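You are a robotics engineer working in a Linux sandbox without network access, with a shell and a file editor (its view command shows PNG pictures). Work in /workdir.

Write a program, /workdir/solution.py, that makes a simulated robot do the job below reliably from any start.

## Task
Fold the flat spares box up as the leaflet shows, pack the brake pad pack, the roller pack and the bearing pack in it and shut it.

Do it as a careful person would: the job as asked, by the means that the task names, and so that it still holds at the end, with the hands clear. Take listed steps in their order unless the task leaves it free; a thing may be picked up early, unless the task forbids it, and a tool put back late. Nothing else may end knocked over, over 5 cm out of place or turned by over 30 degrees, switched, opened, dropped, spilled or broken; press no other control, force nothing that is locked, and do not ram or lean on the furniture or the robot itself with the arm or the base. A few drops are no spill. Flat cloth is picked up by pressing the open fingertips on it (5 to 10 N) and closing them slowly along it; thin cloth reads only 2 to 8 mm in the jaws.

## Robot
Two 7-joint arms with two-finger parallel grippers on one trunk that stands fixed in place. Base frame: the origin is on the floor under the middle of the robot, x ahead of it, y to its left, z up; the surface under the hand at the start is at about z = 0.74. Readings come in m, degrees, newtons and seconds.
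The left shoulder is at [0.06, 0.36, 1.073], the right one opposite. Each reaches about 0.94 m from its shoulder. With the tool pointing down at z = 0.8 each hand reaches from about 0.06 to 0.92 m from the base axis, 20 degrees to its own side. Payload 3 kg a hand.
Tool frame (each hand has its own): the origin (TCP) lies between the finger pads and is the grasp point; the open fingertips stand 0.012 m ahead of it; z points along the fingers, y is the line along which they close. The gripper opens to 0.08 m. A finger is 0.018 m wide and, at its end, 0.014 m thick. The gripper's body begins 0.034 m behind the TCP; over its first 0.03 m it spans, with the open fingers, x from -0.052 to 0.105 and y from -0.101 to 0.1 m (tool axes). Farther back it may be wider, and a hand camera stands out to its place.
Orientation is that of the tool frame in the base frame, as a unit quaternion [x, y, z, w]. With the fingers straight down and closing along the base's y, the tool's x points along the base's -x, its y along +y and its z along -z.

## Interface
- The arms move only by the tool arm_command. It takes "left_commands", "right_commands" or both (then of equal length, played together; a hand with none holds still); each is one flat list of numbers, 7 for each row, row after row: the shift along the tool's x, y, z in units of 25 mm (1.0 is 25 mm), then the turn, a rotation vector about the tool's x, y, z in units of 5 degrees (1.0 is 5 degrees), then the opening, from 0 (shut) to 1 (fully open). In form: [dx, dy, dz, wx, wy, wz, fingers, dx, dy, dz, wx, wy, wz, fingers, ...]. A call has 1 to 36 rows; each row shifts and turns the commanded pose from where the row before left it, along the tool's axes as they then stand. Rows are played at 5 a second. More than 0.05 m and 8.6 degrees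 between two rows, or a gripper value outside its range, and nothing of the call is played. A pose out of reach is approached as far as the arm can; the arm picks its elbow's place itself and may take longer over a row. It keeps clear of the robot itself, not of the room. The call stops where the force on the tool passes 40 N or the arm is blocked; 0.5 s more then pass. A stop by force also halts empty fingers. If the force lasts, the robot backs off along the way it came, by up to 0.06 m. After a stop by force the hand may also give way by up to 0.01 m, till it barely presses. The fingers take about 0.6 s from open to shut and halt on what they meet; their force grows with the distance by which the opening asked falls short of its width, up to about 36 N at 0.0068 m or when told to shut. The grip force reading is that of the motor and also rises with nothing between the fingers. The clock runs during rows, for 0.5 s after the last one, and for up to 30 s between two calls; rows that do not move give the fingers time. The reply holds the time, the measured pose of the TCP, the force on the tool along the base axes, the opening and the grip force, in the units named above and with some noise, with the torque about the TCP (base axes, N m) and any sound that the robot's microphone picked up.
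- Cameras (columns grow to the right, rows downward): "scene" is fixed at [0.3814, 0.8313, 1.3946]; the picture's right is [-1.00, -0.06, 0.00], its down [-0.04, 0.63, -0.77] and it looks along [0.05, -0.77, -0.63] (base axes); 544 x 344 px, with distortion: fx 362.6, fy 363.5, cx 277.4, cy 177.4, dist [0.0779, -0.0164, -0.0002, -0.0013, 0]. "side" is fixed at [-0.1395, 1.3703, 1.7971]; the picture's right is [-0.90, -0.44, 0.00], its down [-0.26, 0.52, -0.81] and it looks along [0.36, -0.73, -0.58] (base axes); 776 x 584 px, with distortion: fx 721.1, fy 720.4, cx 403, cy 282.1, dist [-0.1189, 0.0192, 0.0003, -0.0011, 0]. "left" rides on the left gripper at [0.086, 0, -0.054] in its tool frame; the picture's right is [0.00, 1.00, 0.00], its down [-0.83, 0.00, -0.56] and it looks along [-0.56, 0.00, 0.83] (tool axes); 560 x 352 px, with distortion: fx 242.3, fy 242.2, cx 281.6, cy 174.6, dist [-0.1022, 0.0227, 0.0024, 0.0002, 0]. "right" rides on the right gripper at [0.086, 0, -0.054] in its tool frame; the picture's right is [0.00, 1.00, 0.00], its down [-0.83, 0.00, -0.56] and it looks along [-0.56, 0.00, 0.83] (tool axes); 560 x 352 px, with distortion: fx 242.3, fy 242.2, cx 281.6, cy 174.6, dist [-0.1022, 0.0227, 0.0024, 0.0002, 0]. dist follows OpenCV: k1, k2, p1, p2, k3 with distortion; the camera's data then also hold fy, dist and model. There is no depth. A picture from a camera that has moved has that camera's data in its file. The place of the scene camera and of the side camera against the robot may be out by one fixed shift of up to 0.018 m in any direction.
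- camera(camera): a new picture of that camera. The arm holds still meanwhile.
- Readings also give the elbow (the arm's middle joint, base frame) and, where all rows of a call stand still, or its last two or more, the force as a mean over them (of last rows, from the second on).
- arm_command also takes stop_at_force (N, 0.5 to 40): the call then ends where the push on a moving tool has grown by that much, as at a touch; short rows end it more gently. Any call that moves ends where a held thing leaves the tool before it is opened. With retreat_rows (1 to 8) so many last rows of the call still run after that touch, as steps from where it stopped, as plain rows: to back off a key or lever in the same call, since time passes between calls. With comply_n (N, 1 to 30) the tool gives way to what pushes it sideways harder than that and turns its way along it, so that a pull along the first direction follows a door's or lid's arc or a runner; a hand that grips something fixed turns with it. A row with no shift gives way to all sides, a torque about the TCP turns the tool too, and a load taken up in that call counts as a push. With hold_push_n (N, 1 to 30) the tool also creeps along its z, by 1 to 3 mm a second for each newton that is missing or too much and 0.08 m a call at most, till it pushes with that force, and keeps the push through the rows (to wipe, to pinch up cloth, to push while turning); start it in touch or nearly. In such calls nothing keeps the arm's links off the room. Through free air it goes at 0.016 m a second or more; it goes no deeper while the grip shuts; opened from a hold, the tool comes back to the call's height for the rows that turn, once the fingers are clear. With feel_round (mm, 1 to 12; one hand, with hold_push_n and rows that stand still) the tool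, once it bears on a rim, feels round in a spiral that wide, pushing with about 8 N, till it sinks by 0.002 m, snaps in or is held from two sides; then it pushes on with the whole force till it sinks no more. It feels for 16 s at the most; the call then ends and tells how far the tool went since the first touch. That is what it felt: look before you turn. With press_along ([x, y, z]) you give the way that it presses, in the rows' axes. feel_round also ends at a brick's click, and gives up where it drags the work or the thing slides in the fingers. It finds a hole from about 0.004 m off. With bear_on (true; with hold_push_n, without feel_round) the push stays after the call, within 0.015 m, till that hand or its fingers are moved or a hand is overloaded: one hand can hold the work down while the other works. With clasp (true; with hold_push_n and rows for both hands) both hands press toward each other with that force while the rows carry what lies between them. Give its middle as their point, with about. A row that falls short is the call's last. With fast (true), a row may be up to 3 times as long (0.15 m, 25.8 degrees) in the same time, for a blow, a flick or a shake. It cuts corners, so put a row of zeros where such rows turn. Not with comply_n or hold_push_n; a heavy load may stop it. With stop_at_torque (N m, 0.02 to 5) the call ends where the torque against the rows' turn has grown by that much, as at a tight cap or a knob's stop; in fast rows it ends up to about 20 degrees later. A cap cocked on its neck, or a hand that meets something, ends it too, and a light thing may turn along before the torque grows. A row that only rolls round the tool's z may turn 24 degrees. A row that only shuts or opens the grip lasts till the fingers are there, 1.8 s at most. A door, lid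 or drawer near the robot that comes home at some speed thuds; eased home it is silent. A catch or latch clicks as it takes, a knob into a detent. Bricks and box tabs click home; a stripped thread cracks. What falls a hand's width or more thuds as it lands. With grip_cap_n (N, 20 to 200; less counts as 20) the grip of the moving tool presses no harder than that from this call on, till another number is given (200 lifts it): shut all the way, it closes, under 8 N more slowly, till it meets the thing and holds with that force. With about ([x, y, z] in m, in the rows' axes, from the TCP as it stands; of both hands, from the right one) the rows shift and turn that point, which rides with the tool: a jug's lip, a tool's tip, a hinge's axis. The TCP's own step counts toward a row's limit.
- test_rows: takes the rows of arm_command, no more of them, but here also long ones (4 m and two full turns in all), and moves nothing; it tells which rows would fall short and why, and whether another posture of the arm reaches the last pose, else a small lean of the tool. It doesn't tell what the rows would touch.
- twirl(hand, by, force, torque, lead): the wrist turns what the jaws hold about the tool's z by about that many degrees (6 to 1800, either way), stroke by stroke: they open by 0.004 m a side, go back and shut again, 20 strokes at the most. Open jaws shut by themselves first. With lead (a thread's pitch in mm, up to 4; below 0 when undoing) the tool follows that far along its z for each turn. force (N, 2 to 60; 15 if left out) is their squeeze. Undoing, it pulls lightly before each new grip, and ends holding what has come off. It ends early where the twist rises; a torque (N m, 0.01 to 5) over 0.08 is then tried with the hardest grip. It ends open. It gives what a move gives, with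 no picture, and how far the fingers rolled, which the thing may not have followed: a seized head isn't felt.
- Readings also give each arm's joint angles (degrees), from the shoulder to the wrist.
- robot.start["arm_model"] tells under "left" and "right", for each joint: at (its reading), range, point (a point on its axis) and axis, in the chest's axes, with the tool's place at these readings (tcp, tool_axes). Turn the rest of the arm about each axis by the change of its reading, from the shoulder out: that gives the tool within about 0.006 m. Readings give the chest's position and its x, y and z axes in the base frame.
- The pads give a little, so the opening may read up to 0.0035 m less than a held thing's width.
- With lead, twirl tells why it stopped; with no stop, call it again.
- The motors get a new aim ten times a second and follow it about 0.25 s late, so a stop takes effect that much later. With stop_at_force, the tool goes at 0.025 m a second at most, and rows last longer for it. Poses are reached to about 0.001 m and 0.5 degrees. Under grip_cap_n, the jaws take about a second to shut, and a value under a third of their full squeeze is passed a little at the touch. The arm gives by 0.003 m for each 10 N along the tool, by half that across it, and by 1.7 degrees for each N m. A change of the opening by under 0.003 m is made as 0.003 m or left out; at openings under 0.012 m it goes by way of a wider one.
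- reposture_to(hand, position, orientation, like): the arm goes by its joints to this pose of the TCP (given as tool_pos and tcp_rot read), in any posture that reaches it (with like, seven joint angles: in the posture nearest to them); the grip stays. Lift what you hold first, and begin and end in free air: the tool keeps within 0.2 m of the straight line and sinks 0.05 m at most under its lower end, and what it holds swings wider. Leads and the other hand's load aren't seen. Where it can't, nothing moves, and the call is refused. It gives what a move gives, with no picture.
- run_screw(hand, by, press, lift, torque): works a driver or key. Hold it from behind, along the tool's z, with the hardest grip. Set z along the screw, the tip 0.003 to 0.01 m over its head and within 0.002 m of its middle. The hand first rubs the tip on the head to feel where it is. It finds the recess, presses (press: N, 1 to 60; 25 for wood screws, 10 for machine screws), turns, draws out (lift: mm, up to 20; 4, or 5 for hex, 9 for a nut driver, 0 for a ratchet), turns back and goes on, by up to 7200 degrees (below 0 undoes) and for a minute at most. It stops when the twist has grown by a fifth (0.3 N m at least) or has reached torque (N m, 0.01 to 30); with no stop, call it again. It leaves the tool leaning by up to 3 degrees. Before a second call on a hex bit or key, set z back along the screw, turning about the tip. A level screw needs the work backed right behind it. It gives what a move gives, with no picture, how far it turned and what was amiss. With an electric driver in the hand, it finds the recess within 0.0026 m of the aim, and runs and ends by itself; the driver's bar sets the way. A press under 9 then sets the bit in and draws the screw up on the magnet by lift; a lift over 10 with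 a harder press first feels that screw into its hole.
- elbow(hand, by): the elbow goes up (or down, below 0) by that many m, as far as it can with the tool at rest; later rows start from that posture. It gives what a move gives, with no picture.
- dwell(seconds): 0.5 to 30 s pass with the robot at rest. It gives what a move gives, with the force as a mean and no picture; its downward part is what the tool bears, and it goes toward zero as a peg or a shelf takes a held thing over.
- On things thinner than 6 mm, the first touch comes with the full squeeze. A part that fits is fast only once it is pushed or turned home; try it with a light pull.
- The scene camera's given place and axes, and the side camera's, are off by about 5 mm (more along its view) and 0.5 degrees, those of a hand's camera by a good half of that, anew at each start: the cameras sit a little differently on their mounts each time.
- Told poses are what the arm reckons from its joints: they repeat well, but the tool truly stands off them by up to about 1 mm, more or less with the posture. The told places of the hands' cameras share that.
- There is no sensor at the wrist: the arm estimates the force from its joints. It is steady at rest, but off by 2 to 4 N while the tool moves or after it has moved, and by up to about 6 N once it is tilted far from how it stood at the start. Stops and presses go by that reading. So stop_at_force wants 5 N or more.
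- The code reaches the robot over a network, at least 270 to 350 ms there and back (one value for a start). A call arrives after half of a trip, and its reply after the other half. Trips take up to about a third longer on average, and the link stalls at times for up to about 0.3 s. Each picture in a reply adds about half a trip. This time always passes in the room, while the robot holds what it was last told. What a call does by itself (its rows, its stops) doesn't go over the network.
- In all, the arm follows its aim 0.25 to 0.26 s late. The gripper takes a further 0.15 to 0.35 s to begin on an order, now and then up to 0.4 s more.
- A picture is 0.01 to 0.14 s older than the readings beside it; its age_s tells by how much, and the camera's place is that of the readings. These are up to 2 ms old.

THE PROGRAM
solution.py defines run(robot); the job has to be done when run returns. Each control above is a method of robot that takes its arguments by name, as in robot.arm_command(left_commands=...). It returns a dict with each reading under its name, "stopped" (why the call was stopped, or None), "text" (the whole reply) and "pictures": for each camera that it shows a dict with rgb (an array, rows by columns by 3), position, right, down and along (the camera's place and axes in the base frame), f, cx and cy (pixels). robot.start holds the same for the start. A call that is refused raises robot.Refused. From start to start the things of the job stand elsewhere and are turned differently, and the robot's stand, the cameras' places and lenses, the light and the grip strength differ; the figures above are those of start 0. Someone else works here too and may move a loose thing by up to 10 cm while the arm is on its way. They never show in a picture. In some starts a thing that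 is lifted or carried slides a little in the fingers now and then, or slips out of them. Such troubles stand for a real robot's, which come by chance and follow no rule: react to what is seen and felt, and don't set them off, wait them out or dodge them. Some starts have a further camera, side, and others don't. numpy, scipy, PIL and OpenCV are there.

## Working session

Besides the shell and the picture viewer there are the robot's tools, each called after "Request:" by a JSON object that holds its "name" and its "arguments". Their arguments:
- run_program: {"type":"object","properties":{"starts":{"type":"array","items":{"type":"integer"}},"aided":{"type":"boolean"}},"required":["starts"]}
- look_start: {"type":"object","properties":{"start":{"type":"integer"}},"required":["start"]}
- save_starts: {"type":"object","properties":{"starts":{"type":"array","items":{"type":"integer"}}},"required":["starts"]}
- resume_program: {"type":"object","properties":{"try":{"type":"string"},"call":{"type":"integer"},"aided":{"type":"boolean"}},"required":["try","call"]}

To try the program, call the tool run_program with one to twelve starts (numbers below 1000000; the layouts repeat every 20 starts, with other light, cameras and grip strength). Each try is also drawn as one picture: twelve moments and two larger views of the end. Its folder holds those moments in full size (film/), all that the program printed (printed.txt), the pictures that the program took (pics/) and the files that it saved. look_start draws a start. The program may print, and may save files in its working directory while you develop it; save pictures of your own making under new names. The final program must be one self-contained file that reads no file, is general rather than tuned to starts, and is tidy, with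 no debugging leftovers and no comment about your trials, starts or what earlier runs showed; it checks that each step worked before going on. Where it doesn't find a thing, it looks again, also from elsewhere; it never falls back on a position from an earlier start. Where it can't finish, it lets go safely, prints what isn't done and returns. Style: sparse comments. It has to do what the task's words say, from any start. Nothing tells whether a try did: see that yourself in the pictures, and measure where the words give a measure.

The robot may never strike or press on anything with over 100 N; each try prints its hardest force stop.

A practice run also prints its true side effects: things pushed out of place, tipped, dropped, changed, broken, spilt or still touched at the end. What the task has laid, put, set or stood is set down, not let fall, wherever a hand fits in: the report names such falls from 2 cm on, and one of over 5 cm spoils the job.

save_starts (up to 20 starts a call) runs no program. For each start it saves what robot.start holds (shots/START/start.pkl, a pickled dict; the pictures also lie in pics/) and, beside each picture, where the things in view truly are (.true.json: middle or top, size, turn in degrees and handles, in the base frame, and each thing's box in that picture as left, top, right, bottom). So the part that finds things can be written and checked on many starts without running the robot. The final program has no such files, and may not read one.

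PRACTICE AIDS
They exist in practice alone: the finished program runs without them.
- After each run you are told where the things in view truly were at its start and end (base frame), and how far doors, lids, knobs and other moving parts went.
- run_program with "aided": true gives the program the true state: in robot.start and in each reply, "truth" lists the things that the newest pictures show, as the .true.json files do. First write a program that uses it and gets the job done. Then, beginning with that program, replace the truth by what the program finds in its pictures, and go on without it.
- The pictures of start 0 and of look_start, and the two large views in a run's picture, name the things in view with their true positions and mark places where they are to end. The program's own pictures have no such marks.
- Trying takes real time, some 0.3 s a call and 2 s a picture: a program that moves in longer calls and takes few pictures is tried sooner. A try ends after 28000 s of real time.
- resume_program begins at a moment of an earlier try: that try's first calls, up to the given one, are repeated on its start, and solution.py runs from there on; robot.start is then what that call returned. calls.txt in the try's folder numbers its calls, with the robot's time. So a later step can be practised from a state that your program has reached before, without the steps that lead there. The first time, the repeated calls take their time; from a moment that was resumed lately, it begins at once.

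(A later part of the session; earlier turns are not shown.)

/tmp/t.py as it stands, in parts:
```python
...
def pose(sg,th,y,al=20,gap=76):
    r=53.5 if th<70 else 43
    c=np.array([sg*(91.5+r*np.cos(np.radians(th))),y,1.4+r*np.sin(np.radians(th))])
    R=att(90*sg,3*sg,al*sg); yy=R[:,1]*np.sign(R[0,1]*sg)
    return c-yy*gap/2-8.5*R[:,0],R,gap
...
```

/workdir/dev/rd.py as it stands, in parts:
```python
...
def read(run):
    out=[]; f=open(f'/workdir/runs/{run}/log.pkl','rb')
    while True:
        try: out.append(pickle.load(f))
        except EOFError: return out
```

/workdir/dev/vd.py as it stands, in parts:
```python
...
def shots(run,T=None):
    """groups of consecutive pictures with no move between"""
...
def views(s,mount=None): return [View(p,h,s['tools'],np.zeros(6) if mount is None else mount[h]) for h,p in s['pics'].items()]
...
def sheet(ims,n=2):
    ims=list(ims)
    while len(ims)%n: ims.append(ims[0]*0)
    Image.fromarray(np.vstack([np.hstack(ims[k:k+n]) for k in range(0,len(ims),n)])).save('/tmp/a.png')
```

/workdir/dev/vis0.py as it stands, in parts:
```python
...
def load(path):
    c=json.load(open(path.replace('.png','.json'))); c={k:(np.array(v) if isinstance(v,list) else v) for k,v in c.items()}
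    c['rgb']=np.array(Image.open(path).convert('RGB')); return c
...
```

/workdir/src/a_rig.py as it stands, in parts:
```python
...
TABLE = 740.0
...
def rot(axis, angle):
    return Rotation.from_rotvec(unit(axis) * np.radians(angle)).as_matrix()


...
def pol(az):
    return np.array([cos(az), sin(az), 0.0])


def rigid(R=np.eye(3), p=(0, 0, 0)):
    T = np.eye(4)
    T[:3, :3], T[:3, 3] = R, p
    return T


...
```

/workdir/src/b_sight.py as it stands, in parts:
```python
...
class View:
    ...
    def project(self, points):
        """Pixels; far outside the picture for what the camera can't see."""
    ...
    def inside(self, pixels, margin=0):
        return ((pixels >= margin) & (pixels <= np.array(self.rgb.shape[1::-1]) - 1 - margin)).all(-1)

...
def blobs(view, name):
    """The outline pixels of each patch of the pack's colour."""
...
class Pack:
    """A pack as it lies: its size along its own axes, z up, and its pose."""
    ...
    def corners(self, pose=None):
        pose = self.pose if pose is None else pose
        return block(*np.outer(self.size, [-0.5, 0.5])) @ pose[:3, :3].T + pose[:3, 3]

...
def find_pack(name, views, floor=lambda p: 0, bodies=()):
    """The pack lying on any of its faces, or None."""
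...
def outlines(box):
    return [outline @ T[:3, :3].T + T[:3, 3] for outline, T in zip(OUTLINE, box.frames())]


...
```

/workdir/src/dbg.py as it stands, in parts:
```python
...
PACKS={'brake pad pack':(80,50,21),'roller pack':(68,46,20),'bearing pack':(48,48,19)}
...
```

```bash
cd /workdir; cat src/c_steps.py; cat src/dbg.py
```

```text
# ---------------------------------------------------------------- hand work

def bear_down(g, hand, force, idle, steps=3):
    for _ in range(steps):
        missing = force - (g.force(hand)[2] - idle)
        if missing < 2.5:
            break
        g.go(hand, way(g.aim(hand)[0] - Z * min(3.5, missing / 3.8)), STILL, step=2)


def press(g, hand, x, y, az, lean, gap=60, force=24, top=95):
    """Holds the card down with the fingertips; the arm's own give makes the force."""
    z = CARD + 9 * abs(sin(lean))
    g.go(hand, way([x, y, top], att(az, lean), gap), way([x, y, z + 10]))
    idle = g.force(hand)[2]
    g.go(hand, *[way([x, y, z + dz]) for dz in (6, 3, 1.5, 0, -1.2, -2.5, -4, -4)])
    bear_down(g, hand, force, idle)
    log('press', hand, g.lag(hand), g.force(hand), idle)


def let_up(g, hand, z=100):
    x, y, _ = g.tip(hand)[0]
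    return [way([x, y, 14]), way([x, y, z])]


def toe(p, az, lean):
    """Shut fingers with their camera toward az and the lower edge of their other side at p."""
    R = att(az, lean)
    return way(p + 9 * R[:, 0], R, 0)


def lift_edge(g, hand, hinge, az, length, tops=(39,), push=9, extra=4):
    """Pushes against the cut edge of a flat panel and lifts it by friction, so that its crease leaves it ajar."""
    out, lean = pol(az), -6

    def at(r, z):
        return toe(hinge + out * r + Z * z, az, lean)

    def arc(angle, r):
        return at(r * cos(angle), level + 1 + r * sin(angle))

    def felt():
        p, R = g.tip(hand)
        p = p - 9 * R[:, 0] - hinge
        return p @ out, p[2]

    g.go(hand, at(length - 14, 90), at(length - 14, 17), at(length - 14, 10), at(length - 14, 6))
    g.go(hand, at(length - 14, 0.5), STILL, step=1.4)
    level = felt()[1] - CARD
    g.go(hand, at(length - 14, 9), at(length + 15, 9), step=12)
    for top in tops:
        z = level + 3
        for r, height in ((14, 3), (10, 1.8), (7, 1.1), (4, 0.8)):
            g.go(hand, at(length + r, z), step=2)
            z += np.clip(level + max(0.8, height - 0.8) - felt()[1], -1.3, 1)
        idle, r = g.force(hand) @ out, length - 2.5
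        while True:
            g.go(hand, at(r, z), STILL, step=1.5)
            pushed, give = g.force(hand) @ out - idle, felt()[0] - r
            if give > 7 or (give > 2.6 and pushed > push - 1):
                break
            if r < length - 15:
                raise Trouble('the edge of the card is not where it was seen')
            r -= np.clip((push + 1 - pushed) / 3, 1, 2.5)
        hinge = hinge + out * (felt()[0] - length)
        log('lift', hand, 'lev %.1f z %.1f edge %.1f give %.1f push %.1f' % (level, felt()[1], r + give - length, give, pushed))
        g.go(hand, *[arc(a, length - give - extra * min(1, a / 16)) for a in np.arange(0, top + 1, 150 / length)[1:]])
        log('  top r %.1f' % (np.hypot(felt()[0], felt()[1] - level) - length), g.force(hand))
        g.go(hand, *[STILL] * 6, *[arc(a, length - 3) for a in np.linspace(top, 5, 8)], arc(5, length + 2), at(length + 15, 7), step=9)
    return hinge + Z * level


def bend(g, hand, hinge, az, length, top, hold, swing=0):
    """Gets under a panel that stands ajar and pushes it over to top, from where it springs back part of the way."""
    out = pol(az)

    def at(angle, back=0):
        lean = np.interp(angle, [30, 100], [-8, 6])
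        normal = out * sin(angle) - Z * cos(angle)
        edge = hinge + Z * CARD / 2 + length * (out * cos(angle) + Z * sin(angle)) + normal * CARD / 2
        along = max(angle, 92.5 - lean)
        p = (edge - 11 * (out * cos(along) + Z * sin(along)) - out * np.interp(angle, [9, 19, 50, 70], [0, 3, 2, 0])
             + normal * (back - np.interp(angle, [50, 70], [0, 1.6])))
        p[2] = max(p[2], hinge[2] + 2)
        return toe(p, az + swing * np.clip((angle - 20) / 40, 0, 1), lean)

    g.go(hand, *[at(a) for a in np.linspace(9, top, int(top / 5))], step=8)
    log('bend', g.lag(hand), g.force(hand)); show(g, 'top')
    g.wait(hold)
    g.go(hand, *[at(a, 4) for a in np.linspace(top, 70, 6)], way(at(70, 8)[0] + 60 * Z), step=20)


def fold_up(g, hand, x, y, az, length, top, hold=8, swing=0, **lift):
    hinge = lift_edge(g, hand, np.array([x, y, 0.0]), az, length, **lift)
    g.robot.camera(camera=hand); show(g, 'ajar')
    bend(g, hand, hinge, az, length, top, hold, swing)


def fold_ear(g, hand, sx, sy, top, start=-42):
    """Swings an ear in with one finger and pinches it toward its side wall with the other behind that."""
    R, z = att(90 * sy), 38
    wall = 91.5 + 46.6 / np.tan(np.radians(min(93, g.angle['far side' if sx > 0 else 'near side'])))

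    def at(angle, gap=48, back=0):
        r = 42 if angle < 90 else np.interp(angle, [90, 120], [25, 45])
        inward = r * sin(angle) - (CARD / 2 + back) * cos(angle) - (17 if angle < 90 else 0)
        outward = r * cos(angle) + (CARD / 2 + back) * sin(angle)
        gap = np.interp(angle, [0, 60], [0, gap])
        return way([sx * (wall - inward + gap / 2), sy * (92.8 + outward), z], R, gap)

    first = at(start, back=9)
    pinch = at(top, CARD / 2 + 45 * sin(top) - CARD / 2 * cos(top))
    astride = way([sx * (wall - 17), pinch[0][1], z], R, 48)
    g.go(hand, way(first[0] + 60 * Z, R, first[2]), first)
    g.go(hand, *[at(a) for a in np.linspace(start, 120, int((120 - start) / 10) + 1)[1:]], astride, pinch, STILL, STILL, step=9)
    g.wait(6)
    show(g, 'pinched')
    last = at(85, back=4)
    g.go(hand, astride, STILL, STILL, at(120), at(100, back=3), last, way(last[0] + 60 * Z), step=12)


def roll_over(g):
    """Stands the front wall up, rolls its top and the inner wall over the ears and presses the tabs into their slots."""
    R = att(-180)

    def at(y, z, gap):
        """The pad of the finger nearer the lid at y."""
        return way([0, y - gap / 2, z], R, gap)

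    def stand(angle, back=0):
        return at(-103.7 - 112 * cos(angle) - 1.4 * sin(angle) - back, 112 * sin(angle) - 1.4 * cos(angle) - 8.6, 60)

    def ray(angle):
        return np.array([sin(angle), cos(angle)])

    def over(angle, gap=None):
        # The finger slides toward the crease, which keeps the wall top high enough for the tabs to clear the base.
        r = np.interp(angle, [50, 80, 90, 105, 180], [43, 52, 44, 47, 41])
        y, z = [-86.5, 54.7] + 6.7 * ray(min(0.7 * angle, 70)) + r * ray(angle) + 1.4 * ray(angle - 90)
        return at(y - (13.5 if angle < 90 else 0), z, gap or y + 88.3)

    start = min(g.angle['front wall'] + 2, 70)
    first = stand(start, 12)
    g.go('right', way(first[0] + 40 * Z, R, 60), first)
    g.go('right', *[stand(a) for a in np.linspace(start, 88, 8)], *[over(a, 60) for a in (22, 35, 50, 65, 80, 90)], step=8)
    show(g, 'over')
    g.go('right', over(100, 60), over(108, 60), over(108), STILL, *[over(a) for a in range(112, 161, 4)], STILL, step=5)
    show(g, '160')
    g.go('right', over(166), STILL, STILL, over(172), STILL, STILL, way([0, -83.4, 16], R, 0), *[STILL] * 4, step=2,
         options=dict(grip_cap_n=200))
    show(g, 'pinched'); log(g.lag('right'), g.force('right'), g.gap('right'), g.heard)
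    g.go('right', way(gap=14), STILL, STILL, way(gap=g.gap('right') + 0.1), *[STILL] * 4)
    idle = g.force('right')[2]
    g.go('right', way([0, -83.4, 4]), STILL, step=1.4)
    bear_down(g, 'right', 32, idle, 5)
    g.wait(3)
    show(g, 'pressed'); log(g.lag('right'), g.force('right'), g.heard)
    g.go('right', way([0, -83.4, 10]), way(gap=24), STILL, STILL, way([0, -83.4, 18]), way(gap=46), STILL, step=3)
    g.go('right', way([0, -83.4, 100]))


def tipped(p, tilt):
    """Where a point of the tray is when the tray is tipped up about its back crease."""
    hinge = np.array([0, 86.5, CARD / 2])
    return hinge + rot(X, -tilt) @ (p - hinge)


def on_front_wall(hand, tilt=0, z=25, lift=0, gap=None):
    return way(tipped([0, -83.2, z], tilt) + lift * Z, rot(X, -tilt) @ att(0 if hand == 'left' else -180), gap)


def take_tray(g, hand, tilt=0):
    g.go(hand, on_front_wall(hand, tilt, 100, gap=40), on_front_wall(hand, tilt), way(gap=0), STILL, STILL)
    log('tray grip', g.gap(hand), g.lag(hand))


def tip_tray(g, hand, start, end):
    g.go(hand, *[on_front_wall(hand, a, lift=1) for a in np.linspace(start, end, int(abs(end - start) / 4) + 2)])


def slide_tray(g, hand, tilt, x, y, yaw):
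    g.set_frame(x, y, yaw)
    g.go(hand, on_front_wall(hand, tilt, lift=1), on_front_wall(hand, tilt), step=12, turn=3)


def leave_tray(g, hand, tilt=0):
    g.go(hand, way(gap=36), STILL, STILL, on_front_wall(hand, tilt, 100))


def slide_blank(g, x, y, yaw):
    """Both hands press on the flat blank, far apart, and take it along."""
    press(g, 'left', 0, 200, 90, 12, gap=80, force=14, top=120)
    press(g, 'right', 0, -115, -90, 12, gap=80, force=14, top=120)
    shift, angle = g.axes.T @ ([x, y, TABLE] - g.origin), rotvec(g.axes.T @ rot(Z, yaw))[2]
    shares = np.linspace(0, 1, int((np.linalg.norm(shift) + 3.5 * abs(angle)) / 8) + 2)
    g.move(**{h: [way(k * shift + rot(Z, k * angle) @ g.aim(h)[0], rot(Z, k * angle) @ g.aim(h)[1]) for k in shares]
              for h in HANDS})
    g.move(**{h: let_up(g, h, 200) for h in HANDS})


def on_lid(angle, r, lean, back=0):
    """Shut fingers on the outside of the lid, r from its crease; angle is the lid's against the table."""
    wall = min(89, angle - np.interp(angle, [34, 60], [0, 10]))
    crease = np.array([0, 86.5 + 53 * cos(wall), CARD / 2 + 53 * sin(wall)])
    normal = np.array([0, sin(angle), -cos(angle)])
    p = crease + r * np.array([0, cos(angle), sin(angle)]) + normal * (CARD / 2 + 9 * abs(sin(angle + lean)) + back)
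    return way(p, att(90, lean), 0)


def swing_lid(start, end):
    return [on_lid(a, np.interp(a, [90, 125, 180], [150, 85, 105]), np.interp(a, [110, 150], [45, 25]))
            for a in np.linspace(start, end, int(abs(end - start) / 4) + 2)]


def on_flap(lid, flap, back=0):
    """Shut fingers on the outside of the flap; lid and flap are their angles against the table."""
    crease = np.array([0, 86.5 + 164 * cos(lid), 54.5 + 164 * sin(lid)])
    r = min(33, (crease[2] - 69) / -sin(flap))
    normal = np.array([0, sin(flap), -cos(flap)])
    return toe(crease + r * np.array([0, cos(flap), sin(flap)]) + normal * (CARD / 2 + back), -90, 30)
np.set_printoptions(precision=1,suppress=True,linewidth=160)
import pickle
log=print
class Logged:
    def __init__(s,robot):
        s._r=robot; s.start=robot.start; s.Refused=robot.Refused; s._f=open('log.pkl','wb'); s.T={}; s._put('start',{},robot.start)
    def _put(s,n,kw,out):
        pickle.dump((n,kw,out),s._f); s._f.flush()
        s.T.update({t['name'].replace('flat spares box ',''):t for t in out.get('truth',[])})
    def __getattr__(s,n):
        def call(**kw):
            out=getattr(s._r,n)(**kw); s._put(n,kw,out); return out
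        return call
NAMES={'right side':'far side','left side':'near side','right back ear':'far back ear','left back ear':'near back ear','right front ear':'far front ear','left front ear':'near front ear','right lid wing':'far wing','left lid wing':'near wing','lid flap':'flap'}
def show(g,tag):
    T=g.robot.T; b=T.get('flat spares box')
    if not b: return
    ab=lambda n:''.join(w[0] for w in n.split()) if n!='lid' else n
    print('##',tag,'t',g.reply['t'],g.axes.T@(np.array(b['centre'])*1000-g.origin),b['yaw'],b['tilt'],' '.join(f"{ab(n)}={t['now']:.0f}" for n,t in sorted(T.items()) if 'now' in t and abs(t['now'])>0.5))
def look(g,tag,cams=HANDS):
    for c in cams: g.robot.camera(camera=c)
    show(g,'LOOK '+tag); T=g.robot.T; b=T['flat spares box']
    w=T['back wall']; a=np.array(w['axis']); yaw=b['yaw']; c=np.array(w['pivot'])*1000-86.5*pol(yaw+90)
    if not b['tilt']: c=(c+np.array(b['centre'])*1000)/2
    g.box=(c[0],c[1],yaw); g.set_frame(*g.box); g.tilt=b['tilt']; log('  box',np.array(g.box),'hinge z %.1f'%(c[2]-740))
    g.angle={NAMES.get(n,n):t['now'] for n,t in T.items() if 'now' in t}
PACKS={'brake pad pack':(80,50,21),'roller pack':(68,46,20),'bearing pack':(48,48,19)}
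def pack_pose(g,n):
    t=g.robot.T[n]; return t['centre'][0]*1000,t['centre'][1]*1000,t['yaw']
def pick(g,n):
    g.set_frame(); old=None
    while old!=pack_pose(g,n):
        x,y,yaw=old=pack_pose(g,n); az=wrap(yaw+90,180)-90
        g.go('right',way([x,y,130],att(az),PACKS[n][1]+22)); g.robot.camera(camera='right')
        if old==pack_pose(g,n): g.go('right',way([x,y,60])); g.robot.camera(camera='right')
    g.go('right',way([x,y,30]),way([x,y,11]),step=25); g.go('right',way(gap=0),STILL,options=dict(grip_cap_n=25)); g.go('right',way([x,y,120])); log('picked',g.gap('right'),g.force('right'))
def put(g,n,x,y,az,floor=0):
    g.go('right',way([x,y,120],att(az)),way([x,y,floor+17])); g.go('right',way([x,y,floor+11]),STILL,step=1.5); log('put',g.lag('right'),g.force('right'))
    g.go('right',way(gap=PACKS[n][1]+7),STILL,STILL,way([x,y,150]))
def sw(g): log('sw',*[f"{h} {swivel(h,g.reply[h+'_joint angles']):.0f} {np.array(g.reply[h+'_joint angles']).round()}" for h in HANDS])
def sink(g,h,d=8): p,R=g.target[h]; g.target[h]=(p-d*Z,R)
```

```bash
cd /workdir; cat /tmp/r.py; echo ------; cat /tmp/shut2.py; echo ------; cat /tmp/r2.py; echo -----; cat /tmp/s1.py
```

```text
def sides(g):
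    g.posture('left',[150,40,200],att(0),55); g.posture('right',[-60,-60,200],att(-170,10),38); look(g,'flat')
    press(g,'right',-45,-10,-170,17); fold_up(g,'left',91.5,15,0,53.5,159); look(g,'far side')
    g.go('right',*let_up(g,'right',40),way([-150,-15,95],att(180),0))
    press(g,'left',38,10,0,15); look(g,'held'); fold_up(g,'right',-91.5,-15,180,53.5,159,swing=15); look(g,'near side')
    g.move(left=let_up(g,'left',130),right=[way([-60,-150,130],att(-130))])
def ears(g):
    g.move(left=[way([0,150,130],att(90),48)],right=[way([0,-150,130],att(-90),76)]); look(g,'sides')
    press(g,'right',0,-178,-90,10,76)
    fold_ear(g,'left',-1,1,157); look(g,'ear'); fold_ear(g,'left',1,1,157); look(g,'ear')
    g.go('right',*let_up(g,'right',110)); press(g,'left',0,165,90,10,76); look(g,'held')
    fold_ear(g,'right',1,-1,138); look(g,'ear'); fold_ear(g,'right',-1,-1,138); g.go('right',way([0,-150,130])); look(g,'ears')
def front(g):
    fold_up(g,'right',0,-86.5,-90,112,90,hold=4,tops=(17,45),push=7.5,extra=2); look(g,'front')
    roll_over(g); g.go('right',way([0,-150,130],att(-90))); look(g,'rolled')
    g.go('left',*let_up(g,'left',150))
def lid_at(x,y,yaw): return x+221.5*sin(yaw),y-221.5*cos(yaw),yaw
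def wings(g,top=150):
    g.go('left',way([60,300,200],att(45))); slide_tray(g,*lid_at(450,185,25)); look(g,'dragged')
    g.posture('left',[60,260,200],att(10),60); g.posture('right',[-150,200,200],att(-170),30); sw(g); look(g,'wings')
    press(g,'left',50,235,10,20); fold_up(g,'right',-87.5,220,180,45.5,top,swing=15); look(g,'near wing'); sw(g)
    g.go('left',*let_up(g,'left',40),way([150,255,95],att(0),0))
    press(g,'right',-35,235,-170,15); look(g,'held'); fold_up(g,'left',87.5,255,0,45.5,top); look(g,'far wing'); sw(g)
    g.go('right',*let_up(g,'right',130))
def run(robot):
    g=Rig(Logged(robot)); look(g,'start',()); g.set_frame()
    g.move(left=[way([420,300,260],att(90))],right=[way([450,-200,260],att(-90))])
    pick(g,'roller pack'); put(g,'roller pack',660,-240,-180+10); g.go('right',way([450,-250,200],att(-90)))
    look(g,'cleared'); slide_blank(g,450,50,15); look(g,'slid')
    sides(g); ears(g); front(g)
def back(g):
    g.move(right=[way([-40,-260,200],att(-120))]); g.posture('left',[0,-83.2,140],att(0),45); sw(g)
    take_tray(g,'left'); tip_tray(g,'left',0,88); g.robot.camera(camera='side'); show(g,'88'); log(g.lag('left'),g.force('left')); sw(g); g.wait(3); tip_tray(g,'left',88,40)
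    slide_tray(g,'left',40,*lid_at(450,185,25)); sw(g); leave_tray(g,'left',40)
def wings(g,top=150):
    g.posture('left',[60,260,200],att(10),60); g.posture('right',[-150,220,200],att(-170),30); sw(g); look(g,'laid')
    press(g,'left',50,245,10,20); look(g,'held'); fold_up(g,'right',-87.5,235,180,45.5,top,swing=15); look(g,'near wing'); sw(g)
    g.go('left',*let_up(g,'left',40),way([150,255,95],att(0),0))
    press(g,'right',-35,240,-170,15); look(g,'held'); fold_up(g,'left',87.5,255,0,45.5,top); look(g,'far wing'); sw(g)
    g.go('right',*let_up(g,'right',130)); look(g,'wings',('left','right','side'))
def flap(g,top=110):
    g.move(left=[way([60,330,130],att(45))],right=[way([0,165,130],att(-90))]); g.posture('left',[0,335,130],att(90),58); sw(g)
    press(g,'right',0,165,-90,5); look(g,'held'); fold_up(g,'left',0,303.5,90,45,top); look(g,'flap'); sw(g)
    g.go('right',*let_up(g,'right',200)); g.go('left',way([0,400,200])); look(g,'flap')
def down(g):
    take_tray(g,'right',g.tilt); sw(g); tip_tray(g,'right',g.tilt,0); slide_tray(g,'right',0,480,-10,8); leave_tray(g,'right'); look(g,'down',('left','right','side'))
def pack(g):
    for n,(x,y,az) in (('brake pad pack',(27,-24,-90)),('roller pack',(-41,-16,-180)),('bearing pack',(0,48,-90))):
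        pick(g,n); g.set_frame(*g.box); put(g,n,x,y,az,3); look(g,n,('right',))
------
def peek(g,tag):
    g.robot.camera(camera='right'); g.robot.camera(camera='side'); show(g,tag); log('   ',g.lag('left'),g.force('left'),g.lag('right'),g.force('right'))
def run(robot):
    g=Rig(Logged(robot)); look(g,'start'); 
    g.go('left',*swing_lid(155,156)); f=156+g.angle['flap']
    g.go('right',way([0,-150,130]),on_flap(156,f,25),on_flap(156,f,5)); peek(g,'ready')
    g.go('right',*[on_flap(156,a) for a in np.linspace(f,240,5)]); peek(g,'240')
    g.go('right',*[on_flap(156,a) for a in np.linspace(240,266,5)]); peek(g,'266')
    A=np.linspace(156,169,6)
    g.move(left=[swing_lid(a,a)[0] for a in A],right=[on_flap(a,min(272,a+110)) for a in A]); peek(g,'169')
    g.go('right',on_flap(169,272,15),way([0,-150,110])); peek(g,'free')
    g.go('left',*swing_lid(169,175),step=3); peek(g,'175')
    g.go('left',*swing_lid(175,180),step=3); peek(g,'180'); log(g.heard)
    g.go('left',*swing_lid(180,182),step=3); peek(g,'182'); log(g.heard); g.wait(8)
    g.go('left',*swing_lid(182,160),way([0,60,200])); peek(g,'off'); g.wait(20); peek(g,'later')
------
def run(robot):
    g=Rig(Logged(robot)); g.set_frame()
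    g.move(left=[way([480,250,290],att(180,-30),80)],right=[way([480,-220,290],att(180,-30),80)])
    for h in HANDS: g.robot.camera(camera=h)
    b=g.robot.T['flat spares box']; g.set_frame(b['centre'][0]*1000,b['centre'][1]*1000,b['yaw'])
    g.move(left=[way([20,150,220],att(90))],right=[way([0,-150,220],att(-90))])
    for h in HANDS: g.robot.camera(camera=h)
    sw(g)
-----
exec(open('/workdir/dev/vd.py').read())
import time
ims=[]
for run in sys.argv[1:]:
    S=shots(run); t=time.time(); T=true_box(S[2]['T'],S[2]['now'])
    V=views(S[0])+views(S[1]); B=find_blank(V); d0=B.place()-T.place(); V+=views(S[2])
    B.shift(V,np.ones(15,bool),8); M=B.refine(V,Mounts(),np.r_[10,10,0.3,3,np.full(15,0.3)])
    print(run,d0,B.place()-T.place(),B.doubt[[0,1,3]],'%d/%d'%(B.matched.sum(),B.in_sight.sum()),M.error,'%.1fs'%(time.time()-t))
    P=[]
    for n in PACKS:
        p=find_pack(n,V); tr=S[2]['T'][n]
        if p is None: print('  MISSED',n); continue
        P.append(p); print('  ',n,p.size,p.pose[:2,3]-1000*np.array(tr['centre'][:2]),'%.1f'%wrap(rotvec(p.pose[:3,:3])[2]-tr['yaw'],90 if 'bear' in n else 180),'mis %.1f'%p.misfit,end='')
    R=find_room(V,B,P); print(' %.1fs'%(time.time()-t))
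    im=np.zeros(R.shape+(3,),np.uint8)
    for v in V:
        px=v.project(GRID); sh=from_above(v)[1]; im[sh]=v.sample(v.rgb,px)[sh]
    im[(R>0)&(R<6)]=(255,0,255); ims.append(cv2.resize(im[::-1,::-1],None,fx=1.4,fy=1.4))
sheet(ims,3)
```

```bash
cd /workdir; cat dev/vd.py dev/truth.py; echo ----; cat /tmp/v1.py; echo ----; cat dev/rd.py dev/clr.py dev/mont.py; ls runs | tail -30; du -sh runs; df -h . | tail -1
```

```text
"""dev helpers for vision: load logs, truth -> state, drawing"""
import sys; sys.path.insert(0,'/workdir/dev')
from rd import read
from PIL import Image
from scipy.optimize import least_squares
for _f in ('a_rig','b_sight'): exec(open(f'/workdir/src/{_f}.py').read())
np.set_printoptions(precision=1,suppress=True,linewidth=200)
exec(open('/workdir/dev/truth.py').read())
def shots(run,T=None):
    """groups of consecutive pictures with no move between"""
    T=dict(T or {}); out=[]; last=None; fresh=True
    for i,(n,kw,o) in enumerate(read(run)):
        new={t['name'].replace('flat spares box ',''):t for t in o.get('truth',[])}
        if 'left_tool_pos' in o: last=o; fresh=True
        T.update(new)
        pics={h:p for h,p in o.get('pictures',{}).items() if h in HANDS}
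        if not pics: continue
        if fresh: out.append(dict(i=i,t=last['t'],pics={},now={},tools={h:(rigid(Rotation.from_quat(last[h+'_tcp_rot']).as_matrix(),1000*np.array(last[h+'_tool_pos'])-TABLE*Z),1000*last[h+'_finger_gap']) for h in HANDS})); fresh=False
        out[-1]['pics'].update(pics); out[-1]['now'].update(new); out[-1]['T']=dict(T)
    return out
def views(s,mount=None): return [View(p,h,s['tools'],np.zeros(6) if mount is None else mount[h]) for h,p in s['pics'].items()]
def draw(box,v,k=2):
    im=cv2.resize(v.rgb.astype(np.uint8),None,fx=k,fy=k,interpolation=cv2.INTER_CUBIC)
    panel,P,H,Wd,cr=box.edges(v,np.ones(len(NAMES),bool))
    for p,h,w,c in zip(P,H,Wd,cr):
        for s in ((-1,1) if w.any() else (0,)):
            a,b=[tuple(np.round(((v.project(p+s*w+e*h*0.6)+0.5)*k-0.5)*16).astype(int)) for e in(-1,1)]
            cv2.line(im,a,b,(0,255,255) if c else (255,0,255) if w.any() else (0,255,0),1,cv2.LINE_AA,4)
    return im
def sheet(ims,n=2):
    ims=list(ims)
    while len(ims)%n: ims.append(ims[0]*0)
    Image.fromarray(np.vstack([np.hstack(ims[k:k+n]) for k in range(0,len(ims),n)])).save('/tmp/a.png')
TN={'right side':'far side','left side':'near side','right back ear':'far back ear','left back ear':'near back ear','right front ear':'far front ear','left front ear':'near front ear','right lid wing':'far wing','left lid wing':'near wing','lid flap':'flap'}
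TPIV={'far side':(91.5,0),'near side':(-91.5,0),'front wall':(0,-86.5),'wall top':(0,-139.8),'inner wall':(0,-146.5),'back wall':(0,86.5),'lid':(0,139.5),'flap':(0,303.5),'far wing':(87.5,221.5),'near wing':(-87.5,221.5),
      'far back ear':(118.5,83.5),'near back ear':(-118.5,83.5),'far front ear':(118.5,-83.5),'near front ear':(-118.5,-83.5)}
def true_box(T,now):
    """precise state from the rounded truth: T all known, now = fresh entries"""
    from scipy.optimize import least_squares
    b=T['flat spares box']; B=Box(b['centre'][0]*1000,b['centre'][1]*1000,b['yaw'])
    for n,t in T.items():
        if 'now' in t: B[TN.get(n,n)]=t['now']
    bw=B['back wall']; obs=[(NAMES.index(TN.get(n,n)),np.array([*TPIV[TN.get(n,n)],1.4,1]),np.array(t['pivot'])*1000-TABLE*Z) for n,t in now.items() if 'pivot' in t]
    if 'flat spares box' in now: obs.append((0,np.array([0,0,1.4,1]),np.array(b['centre'])*1000-TABLE*Z))
    def res(p):
        B.state[[0,1,3]]=p[:3]; B['base']=p[3]; B['back wall']=bw-p[3]; F=B.frames()
        return np.r_[np.concatenate([(F[i]@q)[:3]-o for i,q,o in obs]+[[]]),p[2]-b['yaw'],p[3]-b['tilt'],(p[:2]-p0[:2])*1e-3]
    p0=np.r_[B.place(),b['tilt']]; r=least_squares(res,p0); B.res=res(r.x)
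    return B
----
exec(open('/workdir/dev/vd.py').read())
import time
S=shots('056_start2')
B=true_box(S[0]['T'],S[0]['now']); B.state[4:]=0
M=B.refine(views(S[0])+views(S[1]),Mounts(),np.r_[10,10,0.5,3,np.full(15,0.3)])
for run in('060','062','063','064','065'): S+=shots(run+'_start2',S[-1]['T'])
prev=true_box(S[1]['T'],S[1]['now'])
for k,s in enumerate(S[2:],2):
    T=true_box(s['T'],s['now']); V=views(s,M); t=time.time()
    loose={n:(max(-50,T[n]-60) if 'ear' in n else -2,min(T[n]+50,120)) for n in NAMES if abs(T[n]-prev[n])>6}
    if np.abs(T.place()-prev.place()).max()>12: B.state[[0,1,3]]=T.place()+[4,-3,1]
    fit(B,V,M,loose); d=B.state-T.state
    print(k,''.join(h[0] for h in s['pics']),'%.1fs'%(time.time()-t),d[:4],'+-',B.doubt[[0,1,3]],'%d/%d'%(B.matched.sum(),B.in_sight.sum()),'res %.1f'%np.abs(T.res).max(),'|',' '.join('%s%s %.0f%+.1f(%.1f)'%('*'*(n in loose),''.join(w[0] for w in n.split()),T[n],d[4+i],B.doubt[4+i]) for i,n in enumerate(NAMES) if n in loose or abs(d[4+i])>2.5))
    bad=np.abs(d[4:])>6; B.state[4:][bad]=T.state[4:][bad]
    if np.abs(d[:4]).max()>4: B.state[:4]=T.state[:4]
    prev=T
----
import pickle,sys,numpy as np
def read(run):
    out=[]; f=open(f'/workdir/runs/{run}/log.pkl','rb')
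    while True:
        try: out.append(pickle.load(f))
        except EOFError: return out
import sys; sys.path.insert(0,'/workdir/dev')
from plan import *
from rd import read
L=read(sys.argv[1]); lim=float(sys.argv[2]) if len(sys.argv)>2 else 25
for i,(n,kw,o) in enumerate(L):
    if 'left_joint angles' not in o: continue
    q={h:o[h+'_joint angles'] for h in('left','right')}
    W.set(q,{h:o[h+'_finger_gap']*1000 for h in q},{},T_(p=[0,0,-500]),T_(p=[2000,0,0]))
    d=W.dists('l','r',lim)
    if d: print(i,o['t'],d[:3],[round(swivel(h,frames(h,q[h]))) for h in q])
import sys,glob,numpy as np
from PIL import Image
fs=sys.argv[2:]; n=int(sys.argv[1]); ims=[Image.open(f).convert('RGB').resize((560,352)) for f in fs]
while len(ims)%n: ims.append(Image.new('RGB',(560,352)))
Image.fromarray(np.vstack([np.hstack([np.array(i) for i in ims[k:k+n]]) for k in range(0,len(ims),n)])).save('/tmp/a.png')
043_start2
044_start2
045_start2
046_start2
047_start2
048_start2
049_start2
050_start2
051_start2
052_start2
053_start2
054_start2
055_start2
056_start2
057_start2
058_start2
059_start2
060_start2
061_start2
062_start2
063_start2
064_start2
065_start2
066_start2
067_start0
067_start11
067_start16
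067_start5
067_start7
067_start8
711M	runs
/dev/vda        252G  2.2G   79G   3% /
```

```bash
cd /workdir; cat dev/plan.py; cat /tmp/tr.py /tmp/sw.py; ls /tmp/*.py
```

```text
import sys; sys.path.insert(0,'/workdir/dev')
from model import *
from PIL import Image
W=World()
def att(cam,lx=0,ly=0):
    x=rot(Z,cam)@X; R=np.column_stack([x,np.cross(-Z,x),-Z]); a=np.hypot(lx,ly)
    return rot([-ly,lx,0],a)@R if a else R
def solve(h,TB,tip,R,sw):
    Rw=TB[:3,:3]@R; p=TB[:3,:3]@np.array(tip,float)+TB[:3,3]-12*Rw[:,2]; best=None
    for q7 in(-45,-140,50):
        q,ok=ik(h,p,Rw,[60,40,-30,120,40,55,q7],sw)
        m=min((q-LO).min(),(HI-q).min())
        if ok and(best is None or m>best[1]+1): best=(q,m)
        if best and best[1]>15: break
    return best
def check(TB,L,R,ang={},TL=T_(rot(Z,-90),[715,250,740]),show=None,tag='',nb=3):
    """L,R: (tip,att,gap,swivel)"""
    q={}; gap={}
    for h,a in(('left',L),('right',R)):
        b=solve(h,TB,a[0],a[1],a[3])
        if b is None: print(tag,h,'no IK'); return
        q[h]=b[0]; gap[h]=a[2]
    W.set(q,gap,ang,TB,TL)
    print(tag,'qL',np.round(q['left']).astype(int),'qR',np.round(q['right']).astype(int)); print('    arms',W.dists('l','r',80)[:2],'env',[d for d in W.dists('lr','E',40) if '.f' not in d[1] or 'leaf' in d[2]][:2],'box',[d for d in W.dists('lr','B',15) if d[1][2:] not in('f1','f2')][:nb])
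    if show is not None: show.append(views(TB))
def views(TB):
    c=TB[:3,3]+[0,0,80]
    return np.hstack([W.render(c+e,c,f=900,size=(520,440),skip=('sh','upper','E.table','E.leaflet')) for e in([1000,0,350],[100,1000,350],[-10,0,1200])])
def save(show): Image.fromarray(np.vstack(show)).save('/tmp/a.png')
import sys; sys.path.insert(0,'/workdir/dev')
from rd import read
exec(open('/workdir/src/a_rig.py').read())
np.set_printoptions(precision=1,suppress=True,linewidth=200)
L=read(sys.argv[1]); a,b=int(sys.argv[2]),int(sys.argv[3]); hs=sys.argv[4].split(',')
T={}
for i,(n,kw,o) in enumerate(L):
    T.update({t['name'].replace('flat spares box ',''):t for t in o.get('truth',[])})
    if 'left_joint angles' in o and a<=i<=b:
        bx=T['flat spares box']; O=np.array([*bx['centre'][:2],.74])*1000; A=rot(Z,bx['yaw'])
        s=''
        for h in hs:
            R=Rotation.from_quat(o[h+'_tcp_rot']).as_matrix(); p=A.T@(1000*np.array(o[h+'_tool_pos'])+12*R[:,2]-O)
            s+=f" {h[0]} {p} F {A.T@np.array(o[h+'_contact_force'])} gap {1000*o[h+'_finger_gap']:.1f}"
        print(i,n[:6],o['t'],s,o['stopped'] or '')
import sys; sys.path.insert(0,'/workdir/dev')
from rd import read
exec(open('/workdir/src/a_rig.py').read())
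np.set_printoptions(precision=0,suppress=True,linewidth=200)
L=read(sys.argv[1])
for i,(n,kw,o) in enumerate(L):
    if 'left_joint angles' in o:
        print(i,n[:6],o['t'],*[f"{h[0]} sw {swivel(h,o[h+'_joint angles']):.0f} {np.array(o[h+'_joint angles'])} {1000*np.array(o[h+'_tool_pos'])}" for h in HANDS])
/tmp/c1.py
/tmp/e.py
/tmp/lay.py
/tmp/lf.py
/tmp/p.py
/tmp/p2.py
/tmp/p3.py
/tmp/p4.py
/tmp/p5.py
/tmp/p6.py
/tmp/pry.py
/tmp/r.py
/tmp/r2.py
/tmp/r3.py
/tmp/s1.py
/tmp/shut2.py
/tmp/sw.py
/tmp/t.py
/tmp/top.py
/tmp/tr.py
/tmp/v1.py
/tmp/v2.py
/tmp/v3.py
```

```bash
cd /workdir; ls pics start0/pics shots | head -50; cat > /tmp/s2.py <<'EOF'
exec(open('/workdir/dev/vd.py').read())
ims=[]
for run in sys.argv[1:]:
    S=shots(run); V=views(S[0])+views(S[1])+views(S[2])
    for n in PACKS:
        p=find_pack(n,V); tr=S[2]['T'][n]
        if p is not None: continue
        print(run,'MISSED',n,tr['centre'],tr['yaw'])
        P=Pack(n,PACKS[n][0],rigid(rot(Z,tr['yaw']),1000*np.array(tr['centre'])-TABLE*Z))
        row=[]
        for v in V:
            px=v.project(P.corners()); c=px.mean(0)
            if not v.inside(c,-10): continue
            im=cv2.resize(v.rgb.astype(np.uint8),None,fx=2,fy=2)
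            for h in blobs(v,n): cv2.polylines(im,[np.int32(2*h+0.5)],True,(255,0,255),1)
            for q in px: cv2.circle(im,tuple(np.int32(2*q+0.5)),2,(0,255,0),-1)
            row.append(cv2.getRectSubPix(im,(220,180),tuple(2*c)))
        row=row[:5]
        while len(row)<5: row.append(row[0]*0)
        ims+=row
sheet(ims,5)
EOF
python3 /tmp/s2.py 067_start{0,5,7,8,11,16}
```

```text
pics:

shots:
0
1
10
11
12
13
14
15
16
17
18
19
2
3
4
5
6
7
8
9

start0/pics:
000_left.json
000_left.png
000_right.json
000_right.png
000_scene.json
000_scene.png
000_side.json
000_side.png
067_start0 MISSED roller pack [0.398, -0.166, 0.75] -122.0
067_start0 MISSED bearing pack [0.308, -0.127, 0.749] -135.0
067_start5 MISSED roller pack [0.383, -0.188, 0.75] -46.0
067_start7 MISSED roller pack [0.372, -0.147, 0.75] -93.0
067_start8 MISSED brake pad pack [0.382, -0.042, 0.75] -139.0
067_start16 MISSED brake pad pack [0.419, -0.108, 0.75] -50.0
067_start16 MISSED roller pack [0.365, -0.242, 0.75] -104.0
067_start16 MISSED bearing pack [0.594, -0.128, 0.749] 16.0
```

View /tmp/a.png

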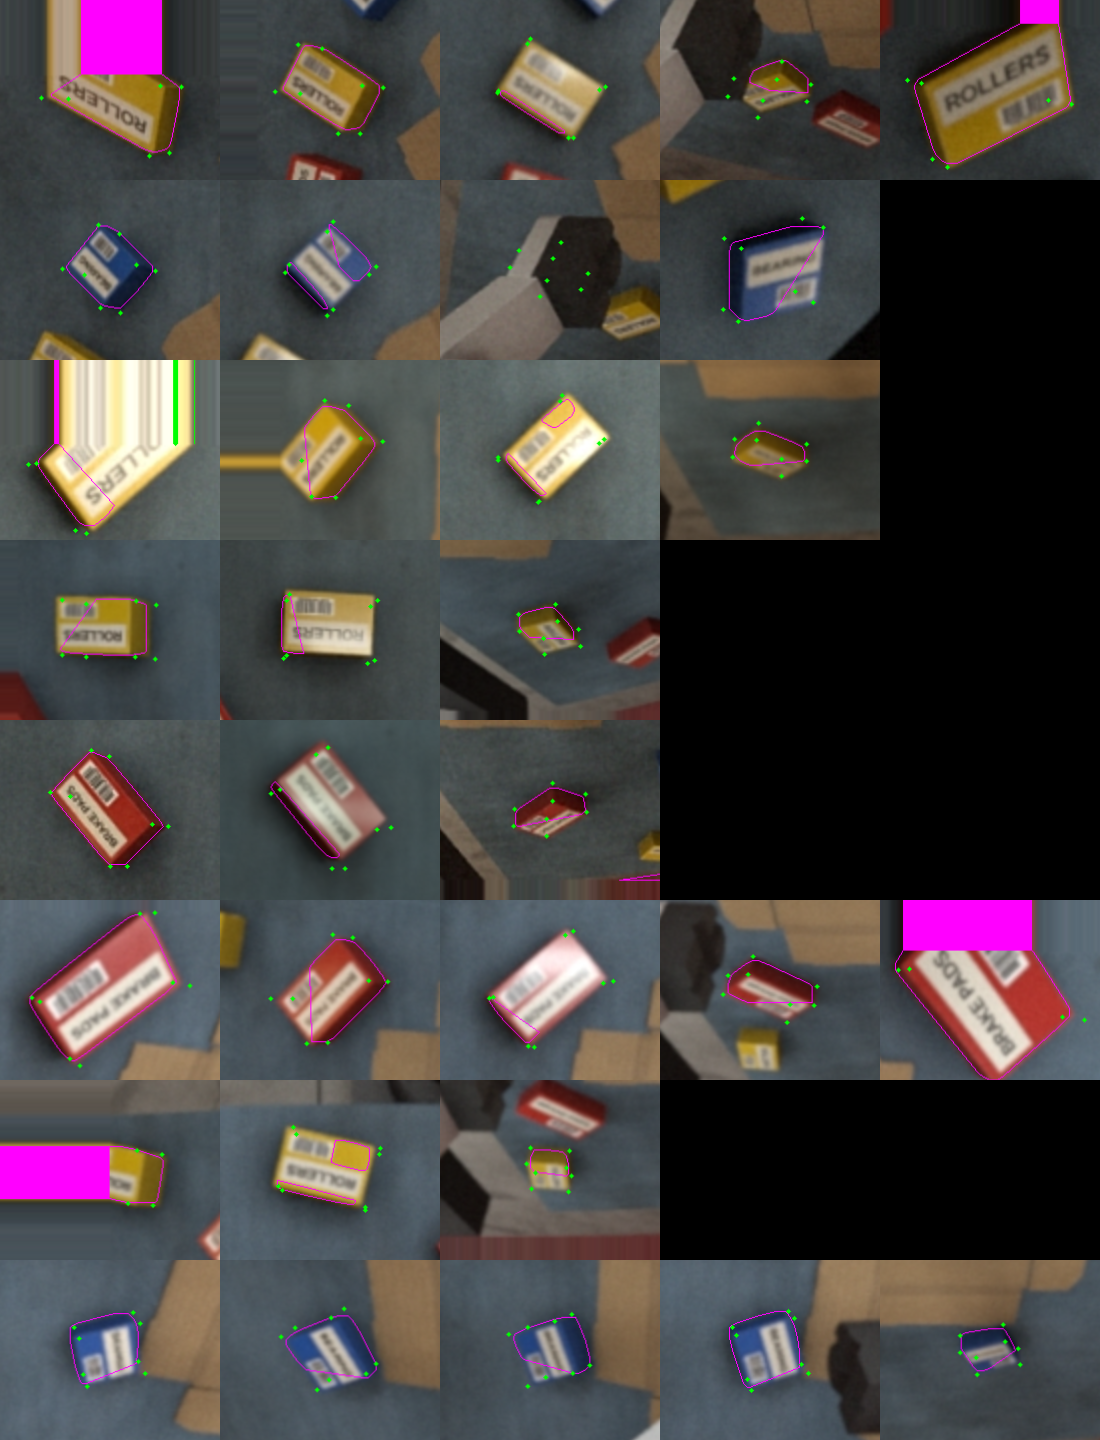

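```bash
cd /workdir; ls shots/0 shots/0/pics; python3 - <<'EOF'
exec(open('/workdir/dev/vd.py').read())
import json,glob
def poly_gap(a,b):
    a=np.float32(a);b=np.float32(b); ha,hb=cv2.convexHull(a),cv2.convexHull(b)
    return min([-cv2.pointPolygonTest(ha,tuple(map(float,p)),True) for p in b]+[-cv2.pointPolygonTest(hb,tuple(map(float,p)),True) for p in a])
for s in range(20):
    T={}
    for f in glob.glob(f'shots/{s}/pics/*.true.json'):
        j=json.load(open(f)); j=j if isinstance(j,list) else j.get('things',j)
        T.update({t['name']:t for t in j})
    L=[t for n,t in T.items() if 'leaflet' in n][0]
    if s==0: print(L, [n for n in T if 'flat spares box' not in n])
    P={n:Pack(n,PACKS[n][0],rigid(rot(Z,T[n]['yaw']),1000*np.array(T[n]['centre'])-TABLE*Z)) for n in PACKS if n in T}
    b=T['flat spares box']; B=Box(b['centre'][0]*1000,b['centre'][1]*1000,b['yaw'])
    C=[p.corners()[:,:2] for p in P.values()]
    print(s,'leaf',L['centre'][:2],L['yaw'],'|',' '.join('(%.0f,%.0f,%.0f)'%(*p.pose[:2,3],T[n]['yaw']) for n,p in P.items()),'gaps',np.array([poly_gap(C[i],C[j]) for i in range(len(C)) for j in range(i)]).round(),'blank',np.array([min(poly_gap(c,o[:,:2]) for o in outlines(B)) for c in C]).round())
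EOF
```

```text
shots/0:
pics
start.pkl

shots/0/pics:
000_left.json
000_left.png
000_left.true.json
000_right.json
000_right.png
000_right.true.json
000_scene.json
000_scene.png
000_scene.true.json
000_side.json
000_side.png
000_side.true.json
{'name': 'leaflet', 'centre': [0.738, 0.221, 0.873], 'size': [0.42, 0.193, 0.265], 'yaw': -100.0, 'tilt': 0, 'foot_top_z': [0.74, 1.005], 'box': [184, 145, 474, 345]} ['brake pad pack', 'roller pack', 'bearing pack', 'leaflet']
0 leaf [0.738, 0.221] -100.0 | (500,-187,162) (398,-166,-122) (308,-127,-135) gaps [ 33. 129.  45.] blank [44. 32. 47.]
1 leaf [0.751, 0.251] -102.0 | (381,-174,15) (529,-141,-27) (407,-78,32) gaps [71. 31. 70.] blank [203. 161. 109.]
2 leaf [0.822, 0.07] -86.0 | (438,-238,-107) (619,-97,-84) (553,-288,-136) gaps [146.  67. 129.] blank [100.  33. 165.]
3 leaf [0.751, 0.285] -78.0 | (333,-180,125) (462,-253,105) (593,-128,89) gaps [ 61. 198. 112.] blank [ 5. 73. 34.]
4 leaf [0.776, 0.161] -98.0 | (353,-164,145) (375,-283,-162) (473,-189,-166) gaps [50. 44. 64.] blank [ 59. 160.  61.]
5 leaf [0.721, 0.184] -87.0 | (663,-103,98) (383,-188,-46) (543,-196,156) gaps [226.  79.  89.] blank [73. 55. 68.]
6 leaf [0.79, 0.177] -87.0 | (499,-216,54) (345,-142,-88) (258,-203,-64) gaps [104. 166.  46.] blank [ 68.  15. 131.]Traceback (most recent call last):
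  File "<stdin>", line 11, in <module>
IndexError: list index out of range
```

```bash
cd /workdir; python3 - <<'EOF'
exec(open('/workdir/dev/vd.py').read())
import json,glob
def poly_gap(a,b):
    a=np.float32(a);b=np.float32(b); ha,hb=cv2.convexHull(a),cv2.convexHull(b)
    return min([-cv2.pointPolygonTest(ha,tuple(map(float,p)),True) for p in b]+[-cv2.pointPolygonTest(hb,tuple(map(float,p)),True) for p in a])
for s in range(20):
    T={}
    for f in glob.glob(f'shots/{s}/pics/*.true.json'):
        j=json.load(open(f)); j=j if isinstance(j,list) else j.get('things',j)
        T.update({t['name']:t for t in j})
    L=T.get('leaflet')
    P={n:Pack(n,PACKS[n][0],rigid(rot(Z,T[n]['yaw']),1000*np.array(T[n]['centre'])-TABLE*Z)) for n in PACKS if n in T}
    b=T['flat spares box']; B=Box(b['centre'][0]*1000,b['centre'][1]*1000,b['yaw'])
    C=[p.corners()[:,:2] for p in P.values()]; lf=''
    if L:
        c=1000*np.array(L['centre']); a,d=pol(L['yaw']),pol(L['yaw']+90); q=np.array([c+i*210*a+j*96*d for i in(-1,1) for j in (-1,1)])[:,:2]
        f=q[np.argsort(q[:,0])[:2]]; lf=f"front {f[np.argsort(f[:,1])].round().astype(int).tolist()} packs {np.array([poly_gap(c,q) for c in C]).round()} blank {min(poly_gap(q,o[:,:2]) for o in outlines(B)):.0f}"
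    print(s,lf,'|',' '.join('(%.0f,%.0f,%.0f)'%(*p.pose[:2,3],T[n]['yaw']) for n,p in P.items()),'gaps',np.array([poly_gap(C[i],C[j]) for i in range(len(C)) for j in range(i)]).round(),'blank',np.array([min(poly_gap(c,o[:,:2]) for o in outlines(B)) for c in C]).round())
EOF
```

```text
0 front [[607, 31], [680, 444]] packs [215. 249. 308.] blank 0 | (500,-187,162) (398,-166,-122) (308,-127,-135) gaps [ 33. 129.  45.] blank [44. 32. 47.]
1 front [[613, 66], [701, 476]] packs [287. 199. 227.] blank 26 | (381,-174,15) (529,-141,-27) (407,-78,32) gaps [71. 31. 70.] blank [203. 161. 109.]
2 front [[741, -146], [712, 273]] packs [274.  94. 210.] blank 120 | (438,-238,-107) (619,-97,-84) (553,-288,-136) gaps [146.  67. 129.] blank [100.  33. 165.]
3 front [[701, 60], [613, 470]] packs [414. 355. 184.] blank 127 | (333,-180,125) (462,-253,105) (593,-128,89) gaps [ 61. 198. 112.] blank [ 5. 73. 34.]
4 front [[652, -34], [710, 382]] packs [285. 332. 205.] blank 29 | (353,-164,145) (375,-283,-162) (473,-189,-166) gaps [50. 44. 64.] blank [ 59. 160.  61.]
5 front [[636, -31], [614, 389]] packs [ 32. 270. 165.] blank 15 | (663,-103,98) (383,-188,-46) (543,-196,156) gaps [226.  79.  89.] blank [73. 55. 68.]
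6 front [[705, -38], [683, 382]] packs [228. 345. 451.] blank 79 | (499,-216,54) (345,-142,-88) (258,-203,-64) gaps [104. 166.  46.] blank [ 68.  15. 131.]
7  | (453,-246,30) (372,-147,-93) (587,-130,125) gaps [ 60. 110. 157.] blank [180.  93. 124.]
8 front [[624, 54], [610, 474]] packs [215. 240.  57.] blank 7 | (382,-42,-139) (515,-186,-29) (544,27,91) gaps [131.  99. 154.] blank [120. 262.  80.]
9  | (490,-122,-41) (671,-195,-165) (681,-19,-18) gaps [109. 149. 115.] blank [ 36. 173.  59.]
10 front [[709, -38], [746, 381]] packs [299. 203. 256.] blank 141 | (447,-259,27) (554,-220,171) (447,-158,86) gaps [32. 35. 55.] blank [107.  90.  14.]
11 front [[809, 11], [780, 430]] packs [399. 187. 277.] blank -0 | (437,-236,-109) (652,-150,-123) (563,-179,-94) gaps [146.  64.  26.] blank [148.  94.  90.]
12 front [[612, 46], [626, 466]] packs [281. 287. 180.] blank 36 | (306,-18,-65) (348,-141,43) (459,-95,-122) gaps [57. 99. 49.] blank [10. 94. 67.]
13 front [[621, 3], [687, 417]] packs [324. 147. 187.] blank 84 | (291,-120,-78) (446,-44,-167) (475,-149,-132) gaps [108. 117.  52.] blank [ 97.  40. 141.]
14 front [[733, 53], [667, 467]] packs [305. 310. 290.] blank 127 | (504,-212,2) (432,-120,87) (597,-230,-26) gaps [ 35.  21. 138.] blank [171.  61. 200.]
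15 front [[616, 46], [704, 456]] packs [328. 373. 227.] blank 28 | (362,-223,39) (494,-350,38) (524,-194,177) gaps [133.  90.  94.] blank [ 13. 154.  13.]
16 front [[724, -33], [738, 387]] packs [275. 375. 131.] blank 10 | (419,-108,-50) (365,-242,-104) (594,-128,16) gaps [ 67. 101. 191.] blank [ 22. 151.   2.]
17  | (646,-158,177) (632,-271,-142) (676,-81,-84) gaps [ 49.  26. 125.] blank [ 93. 200.  46.]
18 front [[674, 57], [631, 475]] packs [327. 332. 432.] blank 22 | (347,-121,165) (425,-210,160) (293,-207,-84) gaps [30. 41. 66.] blank [  0.  63. 105.]
19 front [[683, 38], [683, 458]] packs [355. 236.  48.] blank 65 | (326,-133,146) (535,-196,93) (610,44,178) gaps [140. 263. 184.] blank [ 24. 107.  49.]
```

```bash
cd /workdir; python3 dev/mont.py 2 shots/5/pics/000_side.png shots/0/pics/000_side.png 2>/dev/null || ls shots/5/pics
```

```text
(no output)
```

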